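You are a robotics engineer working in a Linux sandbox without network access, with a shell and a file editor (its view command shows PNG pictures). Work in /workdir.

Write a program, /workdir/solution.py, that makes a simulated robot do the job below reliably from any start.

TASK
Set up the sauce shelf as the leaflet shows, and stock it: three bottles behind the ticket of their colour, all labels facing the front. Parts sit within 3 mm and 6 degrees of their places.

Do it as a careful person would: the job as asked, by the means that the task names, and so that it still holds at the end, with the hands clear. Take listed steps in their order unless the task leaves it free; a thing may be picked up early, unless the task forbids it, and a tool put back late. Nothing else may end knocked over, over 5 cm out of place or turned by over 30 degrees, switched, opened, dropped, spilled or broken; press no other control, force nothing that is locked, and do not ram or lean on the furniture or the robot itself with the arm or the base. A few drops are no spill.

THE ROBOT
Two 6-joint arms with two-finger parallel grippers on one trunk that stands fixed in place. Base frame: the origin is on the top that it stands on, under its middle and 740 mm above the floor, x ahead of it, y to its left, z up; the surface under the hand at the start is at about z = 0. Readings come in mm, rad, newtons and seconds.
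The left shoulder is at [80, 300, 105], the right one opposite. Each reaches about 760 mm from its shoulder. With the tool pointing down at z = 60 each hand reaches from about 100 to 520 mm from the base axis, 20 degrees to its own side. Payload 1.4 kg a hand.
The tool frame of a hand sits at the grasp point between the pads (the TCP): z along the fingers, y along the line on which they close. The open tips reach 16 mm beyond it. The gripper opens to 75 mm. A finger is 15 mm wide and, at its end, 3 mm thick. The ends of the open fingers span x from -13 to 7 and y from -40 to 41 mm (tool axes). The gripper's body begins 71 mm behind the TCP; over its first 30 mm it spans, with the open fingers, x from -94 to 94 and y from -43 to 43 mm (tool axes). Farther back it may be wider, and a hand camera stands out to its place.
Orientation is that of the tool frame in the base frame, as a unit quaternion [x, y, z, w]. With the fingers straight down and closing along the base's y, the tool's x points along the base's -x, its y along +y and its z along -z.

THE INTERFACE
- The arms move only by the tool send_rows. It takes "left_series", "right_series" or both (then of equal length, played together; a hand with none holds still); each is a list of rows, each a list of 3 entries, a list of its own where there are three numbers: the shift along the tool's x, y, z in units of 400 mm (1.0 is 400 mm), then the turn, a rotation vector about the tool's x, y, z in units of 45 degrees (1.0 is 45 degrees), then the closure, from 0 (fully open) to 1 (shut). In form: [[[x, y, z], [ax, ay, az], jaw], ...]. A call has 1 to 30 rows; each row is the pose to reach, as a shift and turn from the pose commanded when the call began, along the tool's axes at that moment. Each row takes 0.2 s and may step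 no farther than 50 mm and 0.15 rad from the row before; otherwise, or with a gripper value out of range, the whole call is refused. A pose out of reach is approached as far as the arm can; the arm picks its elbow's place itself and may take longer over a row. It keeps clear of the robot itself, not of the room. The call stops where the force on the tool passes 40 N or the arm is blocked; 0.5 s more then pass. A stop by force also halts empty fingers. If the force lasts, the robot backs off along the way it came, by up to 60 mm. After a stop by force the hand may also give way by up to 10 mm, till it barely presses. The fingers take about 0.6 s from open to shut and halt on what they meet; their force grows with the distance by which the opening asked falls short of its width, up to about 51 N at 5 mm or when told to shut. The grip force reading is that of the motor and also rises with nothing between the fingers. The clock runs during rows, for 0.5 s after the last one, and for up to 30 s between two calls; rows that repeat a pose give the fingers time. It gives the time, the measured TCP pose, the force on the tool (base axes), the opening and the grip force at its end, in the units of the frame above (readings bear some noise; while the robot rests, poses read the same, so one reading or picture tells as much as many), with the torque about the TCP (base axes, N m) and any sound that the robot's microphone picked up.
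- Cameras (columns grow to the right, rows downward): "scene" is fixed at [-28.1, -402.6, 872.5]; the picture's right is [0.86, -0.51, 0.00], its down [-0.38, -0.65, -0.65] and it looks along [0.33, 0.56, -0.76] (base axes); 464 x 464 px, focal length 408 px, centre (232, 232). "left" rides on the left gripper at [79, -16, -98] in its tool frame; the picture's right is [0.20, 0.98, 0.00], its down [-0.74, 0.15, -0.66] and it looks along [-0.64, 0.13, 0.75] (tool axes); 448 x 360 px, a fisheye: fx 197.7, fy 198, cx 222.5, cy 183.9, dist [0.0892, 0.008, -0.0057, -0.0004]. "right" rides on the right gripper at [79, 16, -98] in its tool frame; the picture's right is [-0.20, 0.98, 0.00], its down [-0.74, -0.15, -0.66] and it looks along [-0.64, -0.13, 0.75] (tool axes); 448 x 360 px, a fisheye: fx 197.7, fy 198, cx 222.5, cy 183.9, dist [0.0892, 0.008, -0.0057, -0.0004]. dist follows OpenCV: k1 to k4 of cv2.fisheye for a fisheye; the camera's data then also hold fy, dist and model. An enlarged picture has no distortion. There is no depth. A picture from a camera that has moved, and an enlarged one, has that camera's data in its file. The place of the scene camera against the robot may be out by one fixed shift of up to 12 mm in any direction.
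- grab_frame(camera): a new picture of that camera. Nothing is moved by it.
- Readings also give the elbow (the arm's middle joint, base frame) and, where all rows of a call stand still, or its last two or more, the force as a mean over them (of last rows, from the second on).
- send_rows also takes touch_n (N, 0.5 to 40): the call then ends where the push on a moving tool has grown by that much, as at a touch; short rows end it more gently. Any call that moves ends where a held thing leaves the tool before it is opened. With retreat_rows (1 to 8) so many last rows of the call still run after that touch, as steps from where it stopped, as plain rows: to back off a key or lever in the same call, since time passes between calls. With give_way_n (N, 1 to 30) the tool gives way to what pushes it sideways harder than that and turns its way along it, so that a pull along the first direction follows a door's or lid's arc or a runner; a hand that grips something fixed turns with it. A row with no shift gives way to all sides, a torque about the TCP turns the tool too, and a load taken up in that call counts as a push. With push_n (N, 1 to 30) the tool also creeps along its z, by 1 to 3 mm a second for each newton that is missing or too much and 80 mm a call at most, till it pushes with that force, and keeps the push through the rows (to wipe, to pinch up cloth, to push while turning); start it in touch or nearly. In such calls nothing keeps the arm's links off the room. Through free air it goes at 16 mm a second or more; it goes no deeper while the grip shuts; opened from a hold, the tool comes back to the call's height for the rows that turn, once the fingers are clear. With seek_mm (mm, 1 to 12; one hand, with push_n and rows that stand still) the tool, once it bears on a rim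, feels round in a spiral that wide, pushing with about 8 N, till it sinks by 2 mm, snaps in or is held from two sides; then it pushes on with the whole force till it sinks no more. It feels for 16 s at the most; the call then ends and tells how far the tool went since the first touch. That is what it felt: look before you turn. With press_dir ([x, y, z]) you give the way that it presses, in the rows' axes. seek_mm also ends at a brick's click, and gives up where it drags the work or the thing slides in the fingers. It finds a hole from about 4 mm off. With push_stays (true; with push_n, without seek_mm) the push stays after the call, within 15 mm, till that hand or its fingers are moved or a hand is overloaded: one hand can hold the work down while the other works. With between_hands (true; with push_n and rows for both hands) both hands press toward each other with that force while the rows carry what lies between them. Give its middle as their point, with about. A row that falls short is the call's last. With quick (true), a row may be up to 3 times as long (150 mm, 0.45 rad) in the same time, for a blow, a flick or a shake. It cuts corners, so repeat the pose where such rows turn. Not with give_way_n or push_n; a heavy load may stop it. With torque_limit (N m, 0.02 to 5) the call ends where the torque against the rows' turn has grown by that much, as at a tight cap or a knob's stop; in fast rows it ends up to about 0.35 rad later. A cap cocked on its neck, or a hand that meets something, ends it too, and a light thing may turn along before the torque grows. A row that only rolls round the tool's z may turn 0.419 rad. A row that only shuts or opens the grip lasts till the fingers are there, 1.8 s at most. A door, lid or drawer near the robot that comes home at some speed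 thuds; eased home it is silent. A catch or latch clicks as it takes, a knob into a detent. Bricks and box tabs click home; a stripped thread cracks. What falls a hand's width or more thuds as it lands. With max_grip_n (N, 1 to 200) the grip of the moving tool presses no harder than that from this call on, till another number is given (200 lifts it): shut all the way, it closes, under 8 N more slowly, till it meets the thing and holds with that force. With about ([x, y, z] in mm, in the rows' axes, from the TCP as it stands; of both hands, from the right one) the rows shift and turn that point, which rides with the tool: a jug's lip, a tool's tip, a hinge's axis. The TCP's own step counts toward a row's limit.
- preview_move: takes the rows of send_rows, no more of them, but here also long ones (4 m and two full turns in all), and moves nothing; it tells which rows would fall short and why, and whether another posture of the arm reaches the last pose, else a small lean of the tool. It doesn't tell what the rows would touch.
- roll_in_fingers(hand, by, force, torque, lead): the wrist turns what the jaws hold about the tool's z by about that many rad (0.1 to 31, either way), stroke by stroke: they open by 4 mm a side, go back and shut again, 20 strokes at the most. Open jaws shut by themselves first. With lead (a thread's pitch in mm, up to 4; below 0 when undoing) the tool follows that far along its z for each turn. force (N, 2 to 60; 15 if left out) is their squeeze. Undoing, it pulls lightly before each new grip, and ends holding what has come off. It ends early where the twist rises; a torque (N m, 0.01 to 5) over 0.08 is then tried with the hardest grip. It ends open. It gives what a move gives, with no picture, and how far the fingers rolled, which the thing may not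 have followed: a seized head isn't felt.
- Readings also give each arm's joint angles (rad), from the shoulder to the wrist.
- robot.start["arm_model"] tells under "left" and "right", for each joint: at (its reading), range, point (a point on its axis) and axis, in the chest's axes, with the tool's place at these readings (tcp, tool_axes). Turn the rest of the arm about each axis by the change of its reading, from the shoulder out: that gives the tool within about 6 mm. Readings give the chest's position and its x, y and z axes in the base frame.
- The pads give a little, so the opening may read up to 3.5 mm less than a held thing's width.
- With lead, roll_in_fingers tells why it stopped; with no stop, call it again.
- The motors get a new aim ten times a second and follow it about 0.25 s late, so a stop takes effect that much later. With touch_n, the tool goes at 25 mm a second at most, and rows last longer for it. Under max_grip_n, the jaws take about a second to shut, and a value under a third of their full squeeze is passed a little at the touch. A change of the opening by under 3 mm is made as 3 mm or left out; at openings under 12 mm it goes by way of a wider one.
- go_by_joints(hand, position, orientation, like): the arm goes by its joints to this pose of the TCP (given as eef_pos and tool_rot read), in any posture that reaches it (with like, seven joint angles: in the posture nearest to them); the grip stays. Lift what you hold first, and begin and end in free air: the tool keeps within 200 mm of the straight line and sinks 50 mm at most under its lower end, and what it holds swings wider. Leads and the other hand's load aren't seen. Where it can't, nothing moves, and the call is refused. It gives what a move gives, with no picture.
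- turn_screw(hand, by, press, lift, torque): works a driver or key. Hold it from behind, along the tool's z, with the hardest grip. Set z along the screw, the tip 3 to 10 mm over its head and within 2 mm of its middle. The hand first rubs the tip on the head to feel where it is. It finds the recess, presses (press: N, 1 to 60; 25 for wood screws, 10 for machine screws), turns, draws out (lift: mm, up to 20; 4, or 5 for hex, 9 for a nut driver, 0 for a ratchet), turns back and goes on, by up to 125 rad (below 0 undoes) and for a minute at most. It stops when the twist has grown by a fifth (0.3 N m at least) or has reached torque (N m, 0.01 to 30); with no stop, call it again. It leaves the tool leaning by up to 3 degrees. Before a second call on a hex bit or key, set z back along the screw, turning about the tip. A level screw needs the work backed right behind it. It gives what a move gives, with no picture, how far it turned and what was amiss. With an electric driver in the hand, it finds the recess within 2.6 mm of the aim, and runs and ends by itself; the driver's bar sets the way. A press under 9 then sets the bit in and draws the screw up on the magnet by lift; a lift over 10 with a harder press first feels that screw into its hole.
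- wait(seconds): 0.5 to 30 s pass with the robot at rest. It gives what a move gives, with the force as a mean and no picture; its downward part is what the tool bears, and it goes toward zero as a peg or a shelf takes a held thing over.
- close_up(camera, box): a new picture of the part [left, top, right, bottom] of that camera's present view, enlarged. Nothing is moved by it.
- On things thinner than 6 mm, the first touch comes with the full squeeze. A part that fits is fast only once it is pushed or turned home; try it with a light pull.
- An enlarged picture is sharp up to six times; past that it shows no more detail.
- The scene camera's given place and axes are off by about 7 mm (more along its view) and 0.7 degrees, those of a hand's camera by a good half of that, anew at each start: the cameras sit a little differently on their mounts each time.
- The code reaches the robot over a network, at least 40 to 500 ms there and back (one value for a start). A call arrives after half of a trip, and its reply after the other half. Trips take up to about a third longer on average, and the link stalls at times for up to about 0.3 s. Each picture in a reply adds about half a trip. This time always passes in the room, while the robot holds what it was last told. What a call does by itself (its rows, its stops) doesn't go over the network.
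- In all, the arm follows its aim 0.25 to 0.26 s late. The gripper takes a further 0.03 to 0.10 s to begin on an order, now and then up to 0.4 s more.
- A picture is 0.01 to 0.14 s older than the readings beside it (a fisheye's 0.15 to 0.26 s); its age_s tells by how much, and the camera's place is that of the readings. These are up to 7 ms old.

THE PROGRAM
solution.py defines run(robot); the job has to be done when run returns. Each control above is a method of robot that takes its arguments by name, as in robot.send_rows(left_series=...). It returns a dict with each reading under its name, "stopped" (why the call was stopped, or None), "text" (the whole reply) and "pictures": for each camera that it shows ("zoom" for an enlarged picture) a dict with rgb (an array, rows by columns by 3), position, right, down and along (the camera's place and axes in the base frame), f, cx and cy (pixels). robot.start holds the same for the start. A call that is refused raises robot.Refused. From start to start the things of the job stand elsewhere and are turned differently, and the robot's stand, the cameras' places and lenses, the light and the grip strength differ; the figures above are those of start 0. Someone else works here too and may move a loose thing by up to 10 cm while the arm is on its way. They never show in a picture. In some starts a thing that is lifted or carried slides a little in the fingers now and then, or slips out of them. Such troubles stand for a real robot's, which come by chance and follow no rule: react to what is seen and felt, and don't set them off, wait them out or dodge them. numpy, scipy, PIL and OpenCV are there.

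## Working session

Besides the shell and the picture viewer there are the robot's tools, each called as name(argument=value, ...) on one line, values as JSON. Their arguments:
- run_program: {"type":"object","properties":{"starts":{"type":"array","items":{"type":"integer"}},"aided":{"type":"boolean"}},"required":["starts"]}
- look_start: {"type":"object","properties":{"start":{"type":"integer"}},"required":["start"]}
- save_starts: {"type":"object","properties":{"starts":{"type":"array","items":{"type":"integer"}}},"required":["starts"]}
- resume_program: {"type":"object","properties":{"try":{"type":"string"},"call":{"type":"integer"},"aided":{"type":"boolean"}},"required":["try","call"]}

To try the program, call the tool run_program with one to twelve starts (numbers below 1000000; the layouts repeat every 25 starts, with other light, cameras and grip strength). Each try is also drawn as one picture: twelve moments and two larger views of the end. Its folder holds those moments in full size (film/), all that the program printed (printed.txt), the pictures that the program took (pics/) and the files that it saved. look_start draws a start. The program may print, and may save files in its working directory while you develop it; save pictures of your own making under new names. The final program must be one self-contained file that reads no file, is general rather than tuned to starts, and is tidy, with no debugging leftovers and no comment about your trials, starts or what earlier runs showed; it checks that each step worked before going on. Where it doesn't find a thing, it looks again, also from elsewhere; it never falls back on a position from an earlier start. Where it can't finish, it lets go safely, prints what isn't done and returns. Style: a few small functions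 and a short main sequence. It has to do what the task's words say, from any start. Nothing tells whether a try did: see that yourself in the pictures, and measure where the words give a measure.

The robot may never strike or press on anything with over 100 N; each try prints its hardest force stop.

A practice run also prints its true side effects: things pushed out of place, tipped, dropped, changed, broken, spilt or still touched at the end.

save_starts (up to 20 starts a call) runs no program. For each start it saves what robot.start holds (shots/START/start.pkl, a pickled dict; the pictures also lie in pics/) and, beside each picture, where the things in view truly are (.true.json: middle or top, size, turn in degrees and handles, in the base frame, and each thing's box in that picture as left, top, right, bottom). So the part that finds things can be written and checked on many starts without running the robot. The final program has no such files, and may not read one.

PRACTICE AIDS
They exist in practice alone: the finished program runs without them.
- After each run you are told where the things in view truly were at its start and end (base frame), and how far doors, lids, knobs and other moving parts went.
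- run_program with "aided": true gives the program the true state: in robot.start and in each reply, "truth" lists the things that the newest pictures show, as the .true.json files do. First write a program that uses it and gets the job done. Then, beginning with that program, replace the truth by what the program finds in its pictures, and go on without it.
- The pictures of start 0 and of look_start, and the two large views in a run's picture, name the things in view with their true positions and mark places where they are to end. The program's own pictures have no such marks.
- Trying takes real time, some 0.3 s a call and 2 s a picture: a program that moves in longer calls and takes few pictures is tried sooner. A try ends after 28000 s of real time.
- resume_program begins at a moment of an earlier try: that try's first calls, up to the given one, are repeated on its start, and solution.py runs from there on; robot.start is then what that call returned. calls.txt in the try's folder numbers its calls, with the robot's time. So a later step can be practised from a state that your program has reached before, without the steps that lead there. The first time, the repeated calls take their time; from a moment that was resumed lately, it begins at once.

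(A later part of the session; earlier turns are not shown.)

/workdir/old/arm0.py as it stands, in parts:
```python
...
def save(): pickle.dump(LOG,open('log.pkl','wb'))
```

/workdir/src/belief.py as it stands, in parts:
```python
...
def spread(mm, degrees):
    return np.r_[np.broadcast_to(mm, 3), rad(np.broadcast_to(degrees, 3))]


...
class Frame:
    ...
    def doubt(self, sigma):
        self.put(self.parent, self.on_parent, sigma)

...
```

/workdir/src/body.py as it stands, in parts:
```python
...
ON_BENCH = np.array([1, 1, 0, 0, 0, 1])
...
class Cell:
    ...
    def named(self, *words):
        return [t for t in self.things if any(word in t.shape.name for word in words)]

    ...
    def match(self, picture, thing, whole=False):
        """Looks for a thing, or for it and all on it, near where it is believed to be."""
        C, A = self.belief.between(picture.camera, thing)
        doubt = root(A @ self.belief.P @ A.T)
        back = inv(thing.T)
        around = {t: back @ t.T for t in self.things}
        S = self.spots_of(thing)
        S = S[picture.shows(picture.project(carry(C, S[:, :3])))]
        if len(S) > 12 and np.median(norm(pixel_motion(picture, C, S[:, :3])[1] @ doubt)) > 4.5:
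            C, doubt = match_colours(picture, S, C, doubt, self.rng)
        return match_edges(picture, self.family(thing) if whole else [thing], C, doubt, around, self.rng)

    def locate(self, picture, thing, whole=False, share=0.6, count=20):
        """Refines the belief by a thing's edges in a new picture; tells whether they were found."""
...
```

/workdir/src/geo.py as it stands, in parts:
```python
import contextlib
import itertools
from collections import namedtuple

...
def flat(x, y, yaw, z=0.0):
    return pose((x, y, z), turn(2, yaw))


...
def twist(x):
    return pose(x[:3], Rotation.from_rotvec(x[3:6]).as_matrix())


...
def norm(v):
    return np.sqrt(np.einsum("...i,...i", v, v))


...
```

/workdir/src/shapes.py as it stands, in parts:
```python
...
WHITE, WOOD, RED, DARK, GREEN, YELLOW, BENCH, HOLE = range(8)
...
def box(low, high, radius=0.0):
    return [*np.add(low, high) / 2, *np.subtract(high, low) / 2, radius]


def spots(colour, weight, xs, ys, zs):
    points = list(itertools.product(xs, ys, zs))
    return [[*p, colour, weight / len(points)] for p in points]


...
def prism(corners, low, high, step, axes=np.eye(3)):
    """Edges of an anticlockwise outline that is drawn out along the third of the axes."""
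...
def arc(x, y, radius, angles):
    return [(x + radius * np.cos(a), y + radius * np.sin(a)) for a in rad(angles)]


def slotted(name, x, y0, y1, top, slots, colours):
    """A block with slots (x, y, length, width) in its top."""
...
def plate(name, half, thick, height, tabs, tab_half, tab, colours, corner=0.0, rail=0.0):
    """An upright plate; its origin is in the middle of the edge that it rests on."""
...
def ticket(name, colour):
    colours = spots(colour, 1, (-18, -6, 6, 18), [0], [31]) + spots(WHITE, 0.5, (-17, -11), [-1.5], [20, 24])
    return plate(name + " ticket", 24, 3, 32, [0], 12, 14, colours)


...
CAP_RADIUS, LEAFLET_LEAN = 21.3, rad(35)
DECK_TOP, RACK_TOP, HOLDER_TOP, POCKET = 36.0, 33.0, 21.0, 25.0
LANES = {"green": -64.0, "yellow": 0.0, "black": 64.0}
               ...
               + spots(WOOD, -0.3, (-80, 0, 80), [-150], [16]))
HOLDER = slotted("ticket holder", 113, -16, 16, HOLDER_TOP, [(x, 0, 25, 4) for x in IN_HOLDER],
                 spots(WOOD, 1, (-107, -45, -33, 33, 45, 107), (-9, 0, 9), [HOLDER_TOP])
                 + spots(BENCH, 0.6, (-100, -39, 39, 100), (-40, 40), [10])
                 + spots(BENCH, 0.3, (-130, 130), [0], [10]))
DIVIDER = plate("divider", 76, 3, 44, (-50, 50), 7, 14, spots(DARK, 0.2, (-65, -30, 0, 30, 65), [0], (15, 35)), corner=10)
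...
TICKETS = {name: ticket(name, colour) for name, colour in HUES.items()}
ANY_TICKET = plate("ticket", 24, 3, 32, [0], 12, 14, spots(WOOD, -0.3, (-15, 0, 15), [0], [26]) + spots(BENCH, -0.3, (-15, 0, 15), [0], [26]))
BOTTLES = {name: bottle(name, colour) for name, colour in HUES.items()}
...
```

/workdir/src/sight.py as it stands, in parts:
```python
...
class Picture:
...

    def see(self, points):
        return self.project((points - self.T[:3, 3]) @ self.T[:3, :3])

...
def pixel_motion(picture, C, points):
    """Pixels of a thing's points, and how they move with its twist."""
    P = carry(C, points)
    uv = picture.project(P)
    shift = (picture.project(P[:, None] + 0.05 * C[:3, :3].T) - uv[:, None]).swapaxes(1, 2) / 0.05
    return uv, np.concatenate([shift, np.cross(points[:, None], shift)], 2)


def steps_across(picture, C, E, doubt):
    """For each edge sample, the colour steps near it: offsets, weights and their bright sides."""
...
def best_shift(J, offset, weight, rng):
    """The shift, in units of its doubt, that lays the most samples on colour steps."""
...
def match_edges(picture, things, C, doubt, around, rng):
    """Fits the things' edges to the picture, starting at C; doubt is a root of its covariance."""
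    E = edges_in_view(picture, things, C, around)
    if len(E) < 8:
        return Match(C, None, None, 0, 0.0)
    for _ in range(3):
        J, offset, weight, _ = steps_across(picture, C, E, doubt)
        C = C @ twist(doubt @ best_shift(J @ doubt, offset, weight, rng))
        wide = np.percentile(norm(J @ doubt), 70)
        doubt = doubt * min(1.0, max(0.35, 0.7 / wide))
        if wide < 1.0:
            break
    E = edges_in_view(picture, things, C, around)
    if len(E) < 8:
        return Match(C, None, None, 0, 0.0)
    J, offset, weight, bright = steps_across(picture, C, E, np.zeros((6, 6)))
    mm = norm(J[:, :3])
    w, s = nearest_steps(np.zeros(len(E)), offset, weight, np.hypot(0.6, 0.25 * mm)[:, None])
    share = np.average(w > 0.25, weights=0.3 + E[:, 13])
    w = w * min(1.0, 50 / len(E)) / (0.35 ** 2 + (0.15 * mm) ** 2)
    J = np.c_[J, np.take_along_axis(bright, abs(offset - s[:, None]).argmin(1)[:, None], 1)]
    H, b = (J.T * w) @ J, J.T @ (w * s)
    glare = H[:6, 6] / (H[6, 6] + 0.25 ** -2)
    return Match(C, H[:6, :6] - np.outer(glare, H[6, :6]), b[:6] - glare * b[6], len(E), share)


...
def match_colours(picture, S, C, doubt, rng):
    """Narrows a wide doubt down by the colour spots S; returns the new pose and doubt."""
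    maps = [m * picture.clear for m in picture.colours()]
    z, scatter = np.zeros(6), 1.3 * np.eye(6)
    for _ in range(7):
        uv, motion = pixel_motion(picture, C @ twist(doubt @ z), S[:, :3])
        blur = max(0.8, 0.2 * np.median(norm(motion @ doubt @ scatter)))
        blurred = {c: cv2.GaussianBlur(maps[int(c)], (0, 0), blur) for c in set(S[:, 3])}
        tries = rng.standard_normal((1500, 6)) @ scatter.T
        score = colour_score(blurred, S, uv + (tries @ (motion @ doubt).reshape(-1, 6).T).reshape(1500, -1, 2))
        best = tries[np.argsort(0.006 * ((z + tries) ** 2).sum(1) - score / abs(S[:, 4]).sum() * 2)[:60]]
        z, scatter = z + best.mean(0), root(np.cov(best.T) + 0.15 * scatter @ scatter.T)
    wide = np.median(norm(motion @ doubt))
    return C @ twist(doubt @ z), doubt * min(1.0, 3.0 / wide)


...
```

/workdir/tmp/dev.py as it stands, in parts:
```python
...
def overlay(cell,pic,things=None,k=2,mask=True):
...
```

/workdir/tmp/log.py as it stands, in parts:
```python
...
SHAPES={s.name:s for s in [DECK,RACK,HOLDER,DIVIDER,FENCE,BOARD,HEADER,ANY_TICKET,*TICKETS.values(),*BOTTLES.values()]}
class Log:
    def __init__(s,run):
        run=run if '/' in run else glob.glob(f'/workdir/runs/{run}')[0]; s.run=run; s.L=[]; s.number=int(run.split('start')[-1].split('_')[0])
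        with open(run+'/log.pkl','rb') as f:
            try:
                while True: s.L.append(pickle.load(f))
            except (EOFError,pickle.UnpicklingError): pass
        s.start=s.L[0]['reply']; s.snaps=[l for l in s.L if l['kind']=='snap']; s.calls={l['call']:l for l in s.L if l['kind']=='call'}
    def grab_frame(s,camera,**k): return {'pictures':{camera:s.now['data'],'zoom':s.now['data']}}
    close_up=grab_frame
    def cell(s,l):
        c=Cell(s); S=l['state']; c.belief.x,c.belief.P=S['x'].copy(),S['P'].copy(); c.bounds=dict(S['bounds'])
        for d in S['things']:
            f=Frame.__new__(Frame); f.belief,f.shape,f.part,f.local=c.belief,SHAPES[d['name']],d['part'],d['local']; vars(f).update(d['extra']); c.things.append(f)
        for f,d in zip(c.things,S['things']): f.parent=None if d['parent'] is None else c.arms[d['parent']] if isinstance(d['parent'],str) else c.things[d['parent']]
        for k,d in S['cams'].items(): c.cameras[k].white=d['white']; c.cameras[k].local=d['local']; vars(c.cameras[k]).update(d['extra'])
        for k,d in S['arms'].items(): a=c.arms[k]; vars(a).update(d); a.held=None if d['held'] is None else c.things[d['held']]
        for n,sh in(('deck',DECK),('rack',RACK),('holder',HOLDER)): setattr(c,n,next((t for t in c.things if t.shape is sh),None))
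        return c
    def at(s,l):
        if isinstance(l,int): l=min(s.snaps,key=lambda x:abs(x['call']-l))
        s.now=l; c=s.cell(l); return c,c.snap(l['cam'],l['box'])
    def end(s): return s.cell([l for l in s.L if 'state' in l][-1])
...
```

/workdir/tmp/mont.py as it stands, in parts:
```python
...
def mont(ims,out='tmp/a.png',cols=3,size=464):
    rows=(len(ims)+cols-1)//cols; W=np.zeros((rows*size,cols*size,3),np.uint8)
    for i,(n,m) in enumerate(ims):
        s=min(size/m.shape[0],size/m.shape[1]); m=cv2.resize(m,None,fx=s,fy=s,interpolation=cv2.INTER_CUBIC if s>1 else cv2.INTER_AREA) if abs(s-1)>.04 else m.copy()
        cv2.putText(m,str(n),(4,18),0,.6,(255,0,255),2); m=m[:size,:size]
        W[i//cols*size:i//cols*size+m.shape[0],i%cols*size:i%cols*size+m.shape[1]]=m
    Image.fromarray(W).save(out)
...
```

```bash
cd /workdir/tmp && cat > h3.py <<'E'
from log import *
runs=[f'016_start{i}' for i in (3,4,8,18,19)]
D=[]
for r in runs:
    G=Log(r)
    for l in [l for l in G.snaps if l['box'] is not None][:2]: D.append(G.at(l))
def score(x,y,top,sh,corner):
    S=[]
    for c,p in D:
        c.holder.shape=slotted("ticket holder",x,-y,y,top,[(s*78,0,25,4) for s in(-1,0,1)],HOLDER.spots)
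        for t,s in zip(c.named('ticket')[1:],(-1,0,1)): t.local=flat(s*78,0,0,sh); t.shape=plate("ticket",24,3,53-sh,[0],12,sh-7,ANY_TICKET.spots,corner=corner)
        c.holder.doubt(ON_BENCH*spread(2,1)); c.rng=np.random.default_rng(0)
        S.append(c.match(p,c.holder,whole=True).share)
    return np.mean(S),np.round(S,2)
R=[(score(105.5,16,z,sh,co),(z,sh,co)) for z,sh,co in itertools.product((18,19,20),(19,20,21),(0,2,3))]
for r in sorted(R,key=lambda r:-r[0][0])[:6]: print(r)
c,p=D[7]; im=cv2.resize(p.rgb,None,fx=3,fy=3,interpolation=cv2.INTER_CUBIC)[200:1150]; Image.fromarray(im).save('a.png')
E
python h3.py
```

```text
((np.float64(0.8934145525088241), array([0.91, 0.9 , 0.95, 0.94, 0.94, 0.8 , 0.8 , 0.85, 0.92, 0.93])), (19, 20, 3))
((np.float64(0.8864359091471602), array([0.89, 0.9 , 0.94, 0.93, 0.94, 0.79, 0.8 , 0.86, 0.92, 0.9 ])), (19, 20, 2))
((np.float64(0.8835159499745464), array([0.9 , 0.87, 0.93, 0.93, 0.93, 0.81, 0.81, 0.83, 0.9 , 0.93])), (19, 19, 3))
((np.float64(0.8831533765419886), array([0.9 , 0.87, 0.95, 0.93, 0.95, 0.79, 0.8 , 0.82, 0.93, 0.9 ])), (19, 21, 3))
((np.float64(0.8770776506306508), array([0.89, 0.88, 0.94, 0.93, 0.95, 0.76, 0.8 , 0.81, 0.93, 0.89])), (19, 21, 2))
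((np.float64(0.8750413586285145), array([0.88, 0.87, 0.94, 0.92, 0.92, 0.79, 0.8 , 0.84, 0.91, 0.88])), (19, 20, 0))
```

View /workdir/tmp/a.png

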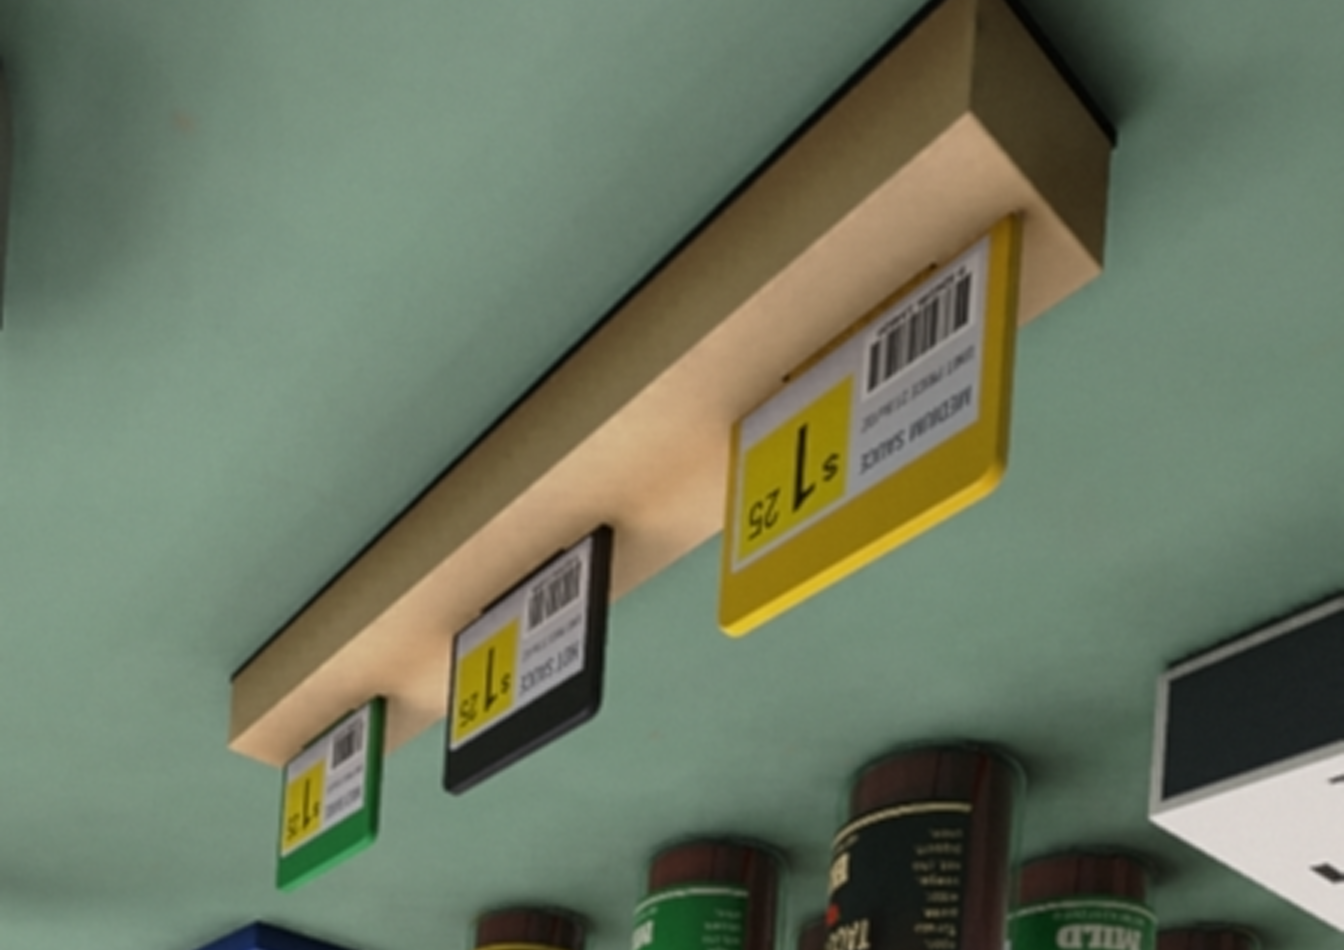

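```bash
cd /workdir && python - <<'E'
s=open('src/shapes.py').read()
s=s.replace('DECK_TOP, RACK_TOP, HOLDER_TOP, POCKET = 36.0, 33.0, 21.0, 25.0','DECK_TOP, RACK_TOP, HOLDER_TOP, POCKET = 36.0, 33.0, 19.0, 25.0')
s=s.replace('slotted("ticket holder", 113,','slotted("holder", 105.5,').replace('(-107, -45, -33, 33, 45, 107)','(-100, -45, -33, 33, 45, 100)').replace('(-130, 130), [0], [10]','(-120, 120), [0], [10]')
s=s.replace('''    colours = spots(colour, 1, (-18, -6, 6, 18), [0], [31]) + spots(WHITE, 0.5, (-17, -11), [-1.5], [20, 24])
    return plate(name + " ticket", 24, 3, 32, [0], 12, 14, colours)
''','''    return plate(name + " ticket", 24, 3, 34, [0], 12, 12, spots(colour, 1, (-18, -9, 0, 9, 18), [0], [31]), corner=3)
''')
s=s.replace('ANY_TICKET = plate("ticket", 24, 3, 32, [0], 12, 14, spots(WOOD, -0.3, (-15, 0, 15), [0], [26]) + spots(BENCH, -0.3, (-15, 0, 15), [0], [26]))','ANY_TICKET = plate("ticket", 24, 3, 34, [0], 12, 12, spots(WOOD, -0.3, (-15, 0, 15), [0], [28]) + spots(BENCH, -0.3, (-15, 0, 15), [0], [28]), corner=3)')
open('src/shapes.py','w').write(s)
s=open('tmp/log.py').read()
s=s.replace("class Log:","SHAPES['ticket holder']=HOLDER\nclass Log:")
open('tmp/log.py','w').write(s)
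E
cat > tmp/c1.py <<'E'
from log import *
runs=['015_start2']+[f'016_start{i}' for i in (3,4,8,18,19)]
D=[]
for r in runs:
    G=Log(r)
    for l in [l for l in G.snaps if l['box'] is not None][2:]:
        c,p=G.at(l); B=c.named('bottle')
        b=min(B,key=lambda b:norm(p.see(at(b.T,(0,0,70))[None])[0]-224))
        D.append((c,p,b,r,l))
print(len(D))
def cap(shape,r,lo,hi,top=0):
    around=np.arange(0,360,12)
    E=prism(arc(0,0,r,around),lo,hi,4.5)
    return shape._replace(edges=np.array(E))
def score(r,lo,hi,keep=False):
    S=[]
    for c,p,b,_,_ in D:
        b.shape=cap(b.shape,r,lo,hi); c.rng=np.random.default_rng(0)
        m=c.match(p,b); S.append(m.share)
        if keep: print(b.shape.name[0],m.count,round(m.share,2),end=' | '); c.locate(p,b,share=0.3)
    return round(np.mean(S),3),round(np.median(S),3)
if __name__=='__main__':
    score(21.3,100,118,True); print()
    for c,p,b,_,_ in D: b.doubt(spread((1,1,0),0))
    for r in(20.5,21,21.5,22): print(r,score(r,100,118))
    for lo in(97,98,99,100,101,102): print('lo',lo,score(21.3,lo,118))
    for hi in(116,117,118,119): print('hi',hi,score(21.3,100,hi))
    mont([(i,overlay(c,p,[b],k=1,mask=False)) for i,(c,p,b,_,_) in enumerate(D)][::3][:15],'a.png',cols=5,size=380)
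E
cd tmp && python c1.py
```

```text
53
y 51 0.22 | g 52 0.42 | g 52 0.38 | g 52 0.34 | y 51 0.24 | y 50 0.18 | g 52 0.41 | b 50 0.26 | b 52 0.2 | g 51 0.34 | y 52 0.38 | b 51 0.2 | g 50 0.33 | y 52 0.42 | y 51 0.36 | g 52 0.21 | b 50 0.34 | b 50 0.42 | b 38 0.36 | y 51 0.47 | g 51 0.2 | g 50 0.42 | y 52 0.5 | g 50 0.33 | y 49 0.29 | b 52 0.37 | y 52 0.25 | b 51 0.41 | g 50 0.17 | b 52 0.23 | g 40 0.16 | y 50 0.2 | b 50 0.4 | y 51 0.17 | g 45 0.17 | g 51 0.31 | y 49 0.2 | b 50 0.44 | g 52 0.31 | y 51 0.27 | b 51 0.37 | g 52 0.54 | y 51 0.32 | b 51 0.5 | b 51 0.15 | y 51 0.32 | g 51 0.27 | g 52 0.23 | y 52 0.4 | b 51 0.11 | y 52 0.39 | g 52 0.26 | b 51 0.27 | 
20.5 (np.float64(0.346), np.float64(0.291))
21 (np.float64(0.322), np.float64(0.309))
21.5 (np.float64(0.311), np.float64(0.312))
22 (np.float64(0.309), np.float64(0.283))
lo 97 (np.float64(0.313), np.float64(0.302))
lo 98 (np.float64(0.303), np.float64(0.289))
lo 99 (np.float64(0.314), np.float64(0.315))
lo 100 (np.float64(0.321), np.float64(0.315))
lo 101 (np.float64(0.333), np.float64(0.328))
lo 102 (np.float64(0.343), np.float64(0.334))
hi 116 (np.float64(0.307), np.float64(0.295))
hi 117 (np.float64(0.319), np.float64(0.309))
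hi 118 (np.float64(0.321), np.float64(0.315))
hi 119 (np.float64(0.318), np.float64(0.328))
```

View /workdir/tmp/a.png

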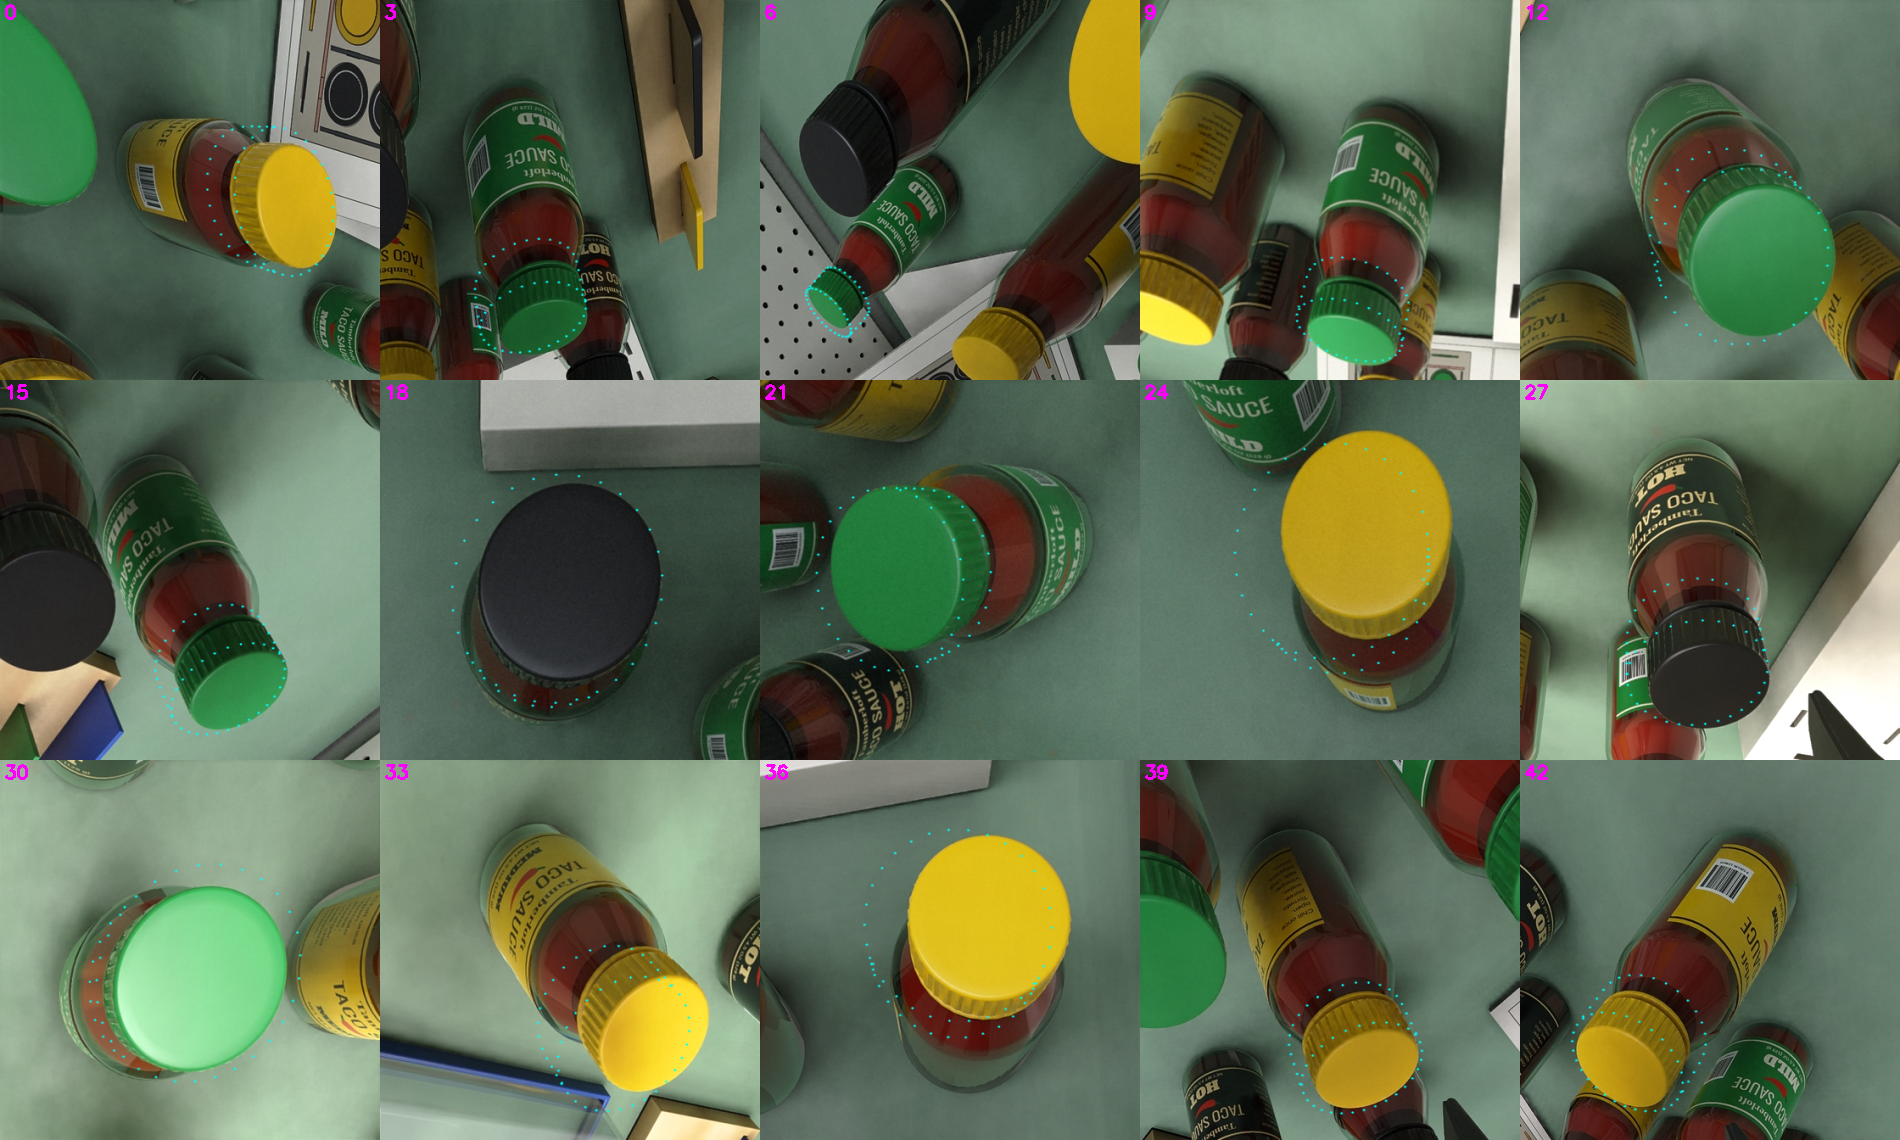

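```bash
cd /workdir/tmp && cat > c2.py <<'E'
from c1 import *
for c,p,b,_,_ in D: b.shape=b.shape._replace(boxes=np.array([box((-25,-25,0),(25,25,80),25),box((-17,-17,80),(17,17,118),17)]))
for r in(17,17.5,18,18.5,19,19.5,20): print(r,score(r,103,118))
score(18.5,103,118,True); print()
for c,p,b,_,_ in D: b.doubt(spread((1.5,1.5,0),0))
for r in(17.5,18,18.25,18.5,18.75,19,19.5): print(r,score(r,103,118))
for lo in(99,100,101,102,103,104,105): print('lo',lo,score(18.5,lo,118))
for hi in(115,116,117,118,119): print('hi',hi,score(18.5,103,hi))
score(18.5,103,118,True)
mont([(i,overlay(c,p,[b],k=1,mask=False)) for i,(c,p,b,_,_) in enumerate(D)][::3][:12],'a.png',cols=4,size=448)
E
python c2.py
```

```text
53
17 (np.float64(0.441), np.float64(0.447))
17.5 (np.float64(0.453), np.float64(0.449))
18 (np.float64(0.461), np.float64(0.4))
18.5 (np.float64(0.442), np.float64(0.371))
19 (np.float64(0.419), np.float64(0.355))
19.5 (np.float64(0.365), np.float64(0.31))
20 (np.float64(0.377), np.float64(0.336))
y 49 0.19 | g 50 0.97 | g 50 0.73 | g 50 0.34 | y 49 0.19 | y 49 0.2 | g 50 0.94 | b 48 0.15 | b 50 0.23 | g 49 0.43 | y 50 0.6 | b 49 0.24 | g 48 0.66 | y 50 0.37 | y 49 0.26 | g 50 0.25 | b 49 0.96 | b 50 0.99 | b 38 0.26 | y 50 0.65 | g 49 0.33 | g 48 0.47 | y 50 0.56 | g 48 0.37 | y 48 0.22 | b 50 0.91 | y 50 0.35 | b 50 0.42 | g 48 0.17 | b 50 0.33 | g 41 0.14 | y 49 0.16 | b 48 0.37 | y 50 0.34 | g 45 0.53 | g 50 0.58 | y 48 0.19 | b 48 0.45 | g 50 0.54 | y 49 0.18 | b 49 0.92 | g 50 0.87 | y 49 0.68 | b 50 0.52 | b 49 0.39 | y 49 0.28 | g 49 0.2 | g 50 0.27 | y 50 0.36 | b 49 0.33 | y 50 0.44 | g 50 0.43 | b 49 0.5 | 
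17.5 (np.float64(0.431), np.float64(0.463))
18 (np.float64(0.453), np.float64(0.389))
18.25 (np.float64(0.462), np.float64(0.38))
18.5 (np.float64(0.469), np.float64(0.404))
18.75 (np.float64(0.454), np.float64(0.355))
19 (np.float64(0.43), np.float64(0.375))
19.5 (np.float64(0.381), np.float64(0.343))
lo 99 (np.float64(0.459), np.float64(0.386))
lo 100 (np.float64(0.487), np.float64(0.375))
lo 101 (np.float64(0.465), np.float64(0.394))
lo 102 (np.float64(0.454), np.float64(0.386))
lo 103 (np.float64(0.469), np.float64(0.404))
lo 104 (np.float64(0.471), np.float64(0.416))
lo 105 (np.float64(0.461), np.float64(0.443))
hi 115 (np.float64(0.401), np.float64(0.378))
hi 116 (np.float64(0.397), np.float64(0.347))
hi 117 (np.float64(0.443), np.float64(0.406))
hi 118 (np.float64(0.469), np.float64(0.404))
hi 119 (np.float64(0.483), np.float64(0.39))
y 49 0.22 | g 50 0.97 | g 50 0.74 | g 50 0.35 | y 49 0.26 | y 49 0.21 | g 50 0.94 | b 48 0.15 | b 50 0.25 | g 50 0.21 | y 50 0.89 | b 50 0.33 | g 48 0.82 | y 50 0.36 | y 49 0.26 | g 50 0.25 | b 49 0.64 | b 50 0.98 | b 38 0.26 | y 50 0.84 | g 49 0.25 | g 48 0.68 | y 50 0.6 | g 48 0.89 | y 48 0.2 | b 50 0.94 | y 50 0.35 | b 50 0.42 | g 48 0.2 | b 50 0.33 | g 41 0.23 | y 49 0.14 | b 48 0.36 | y 49 0.25 | g 45 0.45 | g 50 0.58 | y 48 0.18 | b 48 0.43 | g 50 0.69 | y 49 0.36 | b 49 0.92 | g 50 0.92 | y 49 0.7 | b 50 0.41 | b 49 0.39 | y 49 0.41 | g 49 0.2 | g 50 0.26 | y 50 0.47 | b 49 0.41 | y 50 0.4 | g 50 0.41 | b 49 0.52 | 
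```

View /workdir/tmp/a.png

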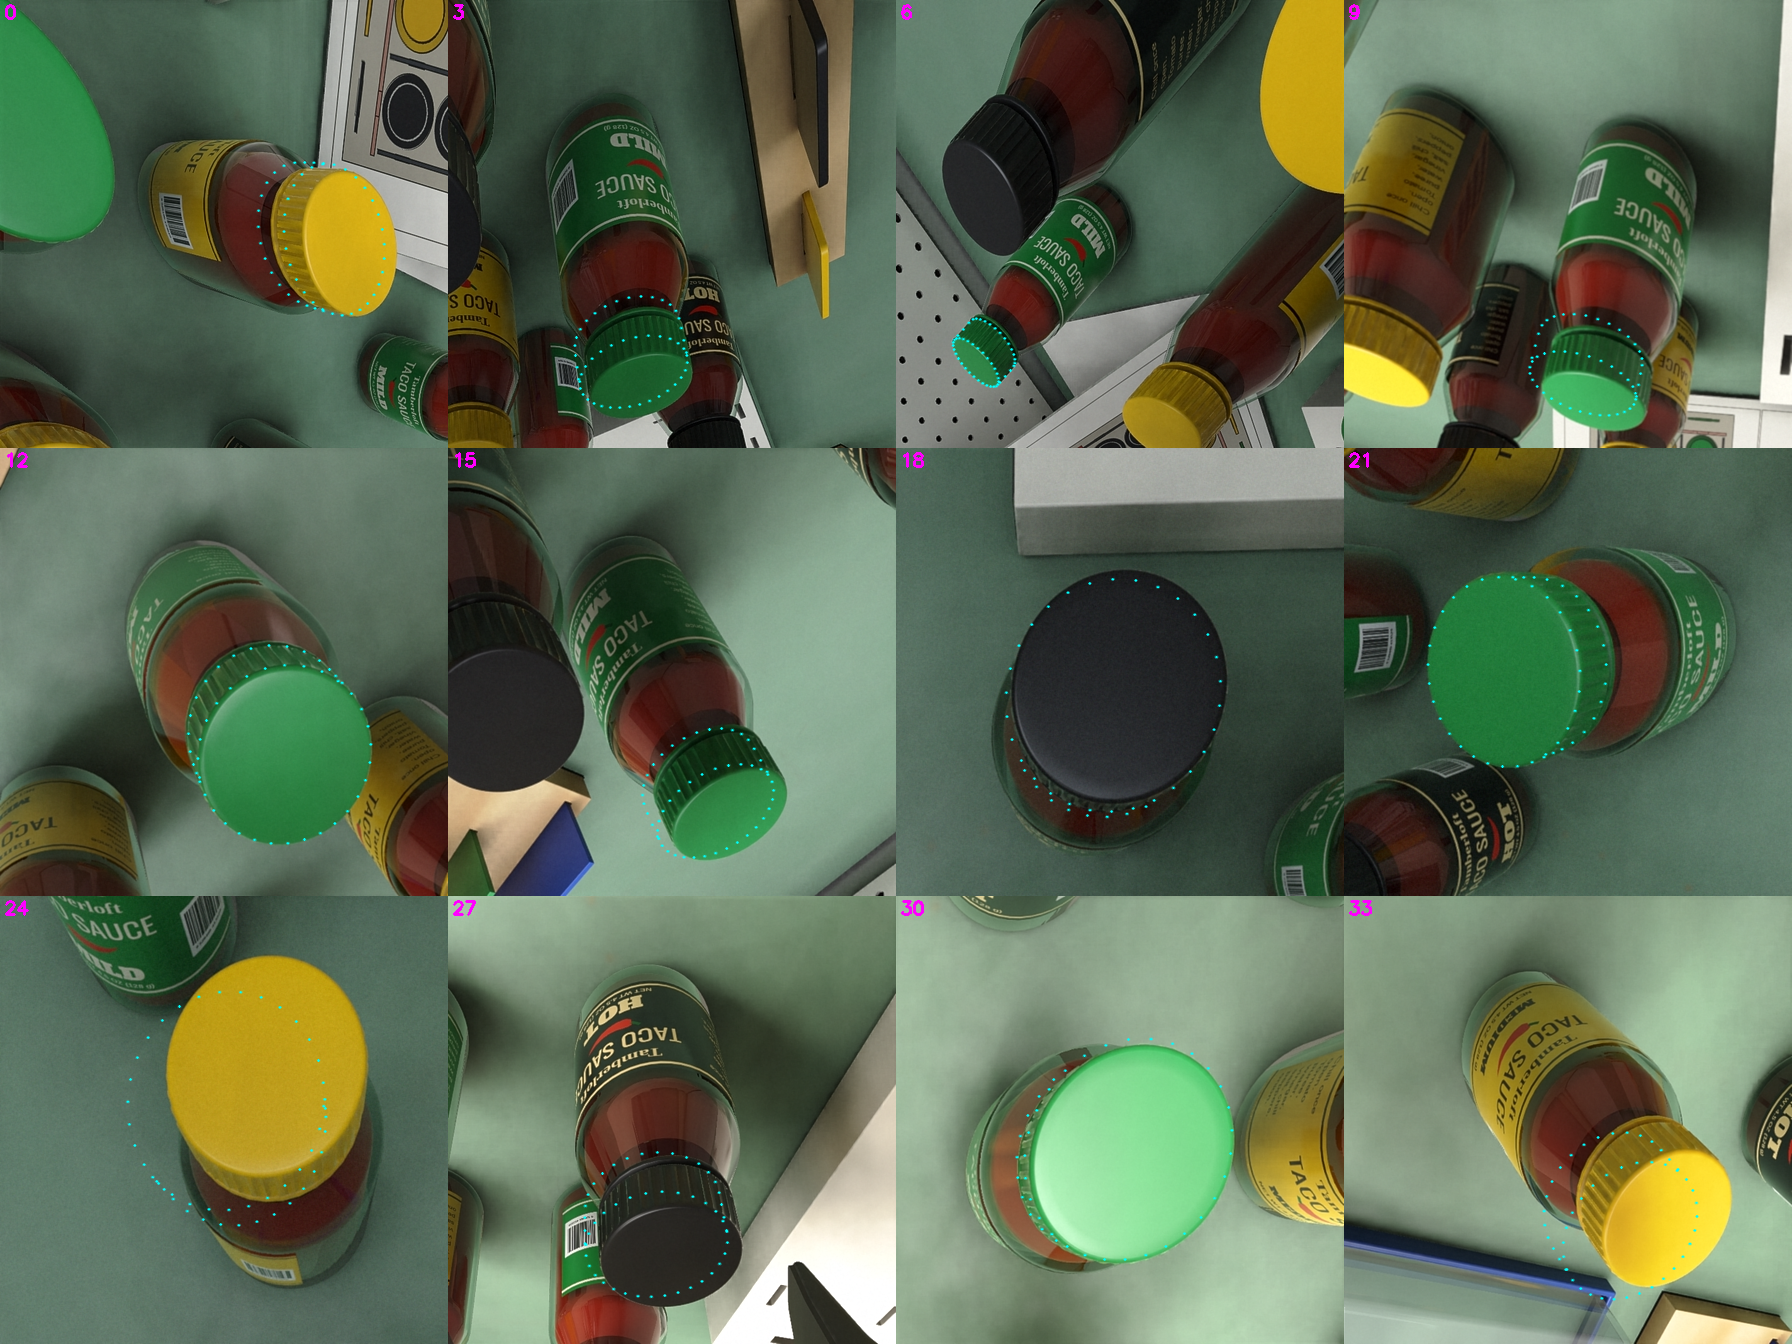

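```bash
cd /workdir && python - <<'E'
s=open('src/sight.py').read()
s=s.replace('''    def see(self, points):''','''    def shrunk(self, factor):
        small, size = copy.copy(self), (np.array(self.clear.shape[::-1]) / factor).astype(int)
        scale = size / self.clear.shape[::-1]
        small.f, small.centre = self.f * scale, (self.centre + 0.5) * scale - 0.5
        small.smooth, small.clear = (cv2.resize(image, size, interpolation=cv2.INTER_AREA) for image in (self.smooth, self.clear))
        return small

    def see(self, points):''')
s=s.replace('''    for _ in range(3):
        J, offset, weight, _ = steps_across(picture, C, E, doubt)
        C = C @ twist(doubt @ best_shift(J @ doubt, offset, weight, rng))
        wide = np.percentile(norm(J @ doubt), 70)
        doubt = doubt * min(1.0, max(0.35, 0.7 / wide))
        if wide < 1.0:
            break
''','''    for _ in range(5):
        wide = np.percentile(norm(pixel_motion(picture, C, E[:, :3])[1] @ doubt), 70)
        J, offset, weight, _ = steps_across(picture.shrunk(min(wide / 4, 8)) if wide > 5 else picture, C, E, doubt)
        C = C @ twist(doubt @ best_shift(J @ doubt, offset, weight, rng))
        doubt = doubt * min(1.0, max(0.35, 0.7 / wide))
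        if wide < 1.0:
            break
''')
s=s.replace('''    wide = np.median(norm(motion @ doubt))
    return C @ twist(doubt @ z), doubt * min(1.0, 3.0 / wide)''','''    pixels_left = max(3.0, 3.0 * np.median(norm(motion[..., :3])))
    return C @ twist(doubt @ z), doubt * min(1.0, pixels_left / np.median(norm(motion @ doubt)))''')
open('src/sight.py','w').write(s)
s=open('src/geo.py').read()
s=s.replace('import contextlib\n','import contextlib\nimport copy\n')
open('src/geo.py','w').write(s)
s=open('src/body.py').read()
s=s.replace("if len(S) > 12 and np.median(norm(pixel_motion(picture, C, S[:, :3])[1] @ doubt)) > 4.5:","if len(S) > 12 and norm(doubt[:3]).max() > 7:")
open('src/body.py','w').write(s)
E
cd tmp && python c2.py
```

```text
53
17 (np.float64(0.702), np.float64(0.702))
17.5 (np.float64(0.813), np.float64(0.86))
18 (np.float64(0.88), np.float64(0.923))
18.5 (np.float64(0.923), np.float64(0.951))
19 (np.float64(0.935), np.float64(0.969))
19.5 (np.float64(0.865), np.float64(0.892))
20 (np.float64(0.697), np.float64(0.72))
y 49 0.99 | g 50 0.97 | g 50 0.97 | g 50 0.99 | y 50 0.96 | y 49 0.94 | g 50 0.97 | b 49 0.99 | b 50 0.74 | g 49 0.89 | y 50 0.91 | b 49 0.77 | g 48 0.92 | y 50 0.92 | y 49 0.89 | g 50 0.97 | b 49 0.91 | b 50 0.95 | b 40 0.95 | y 50 0.86 | g 49 0.81 | g 48 0.71 | y 50 0.94 | g 40 0.58 | y 47 0.95 | b 50 0.91 | y 50 0.97 | b 49 0.97 | g 48 0.96 | b 50 0.96 | g 40 0.94 | y 49 0.95 | b 49 0.94 | y 50 0.96 | g 45 0.89 | g 50 0.92 | y 48 0.97 | b 48 0.98 | g 50 1.0 | y 49 0.99 | b 49 0.9 | g 50 0.92 | y 49 0.95 | b 49 0.99 | b 49 0.79 | y 49 0.99 | g 49 0.71 | g 50 0.97 | y 50 1.0 | b 50 0.96 | y 50 0.97 | g 50 0.97 | b 49 0.98 | 
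17.5 (np.float64(0.603), np.float64(0.6))
18 (np.float64(0.78), np.float64(0.79))
18.25 (np.float64(0.877), np.float64(0.918))
18.5 (np.float64(0.937), np.float64(0.963))
18.75 (np.float64(0.94), np.float64(0.951))
19 (np.float64(0.839), np.float64(0.861))
19.5 (np.float64(0.667), np.float64(0.702))
lo 99 (np.float64(0.962), np.float64(0.973))
lo 100 (np.float64(0.957), np.float64(0.976))
lo 101 (np.float64(0.948), np.float64(0.953))
lo 102 (np.float64(0.926), np.float64(0.946))
lo 103 (np.float64(0.937), np.float64(0.963))
lo 104 (np.float64(0.881), np.float64(0.892))
lo 105 (np.float64(0.808), np.float64(0.79))
hi 115 (np.float64(0.674), np.float64(0.663))
hi 116 (np.float64(0.726), np.float64(0.733))
hi 117 (np.float64(0.837), np.float64(0.816))
hi 118 (np.float64(0.937), np.float64(0.963))
hi 119 (np.float64(0.935), np.float64(0.946))
y 49 0.99 | g 50 0.94 | g 50 0.97 | g 50 0.97 | y 50 0.96 | y 49 0.95 | g 50 0.94 | b 49 0.99 | b 50 0.76 | g 49 0.89 | y 50 0.88 | b 49 0.78 | g 48 0.92 | y 50 0.97 | y 49 0.89 | g 50 0.97 | b 49 0.91 | b 50 0.98 | b 40 0.92 | y 50 0.86 | g 49 0.81 | g 48 0.77 | y 50 0.96 | g 48 0.93 | y 47 0.92 | b 50 0.96 | y 50 0.97 | b 49 0.96 | g 48 0.98 | b 50 0.96 | g 40 0.94 | y 49 1.0 | b 49 0.97 | y 50 0.96 | g 45 0.89 | g 50 0.97 | y 48 0.95 | b 48 0.98 | g 50 0.97 | y 49 0.99 | b 49 0.9 | g 50 1.0 | y 49 0.95 | b 49 0.99 | b 49 0.8 | y 49 0.99 | g 49 0.84 | g 50 0.97 | y 50 1.0 | b 50 0.96 | y 50 0.97 | g 50 0.97 | b 49 0.99 | 
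```

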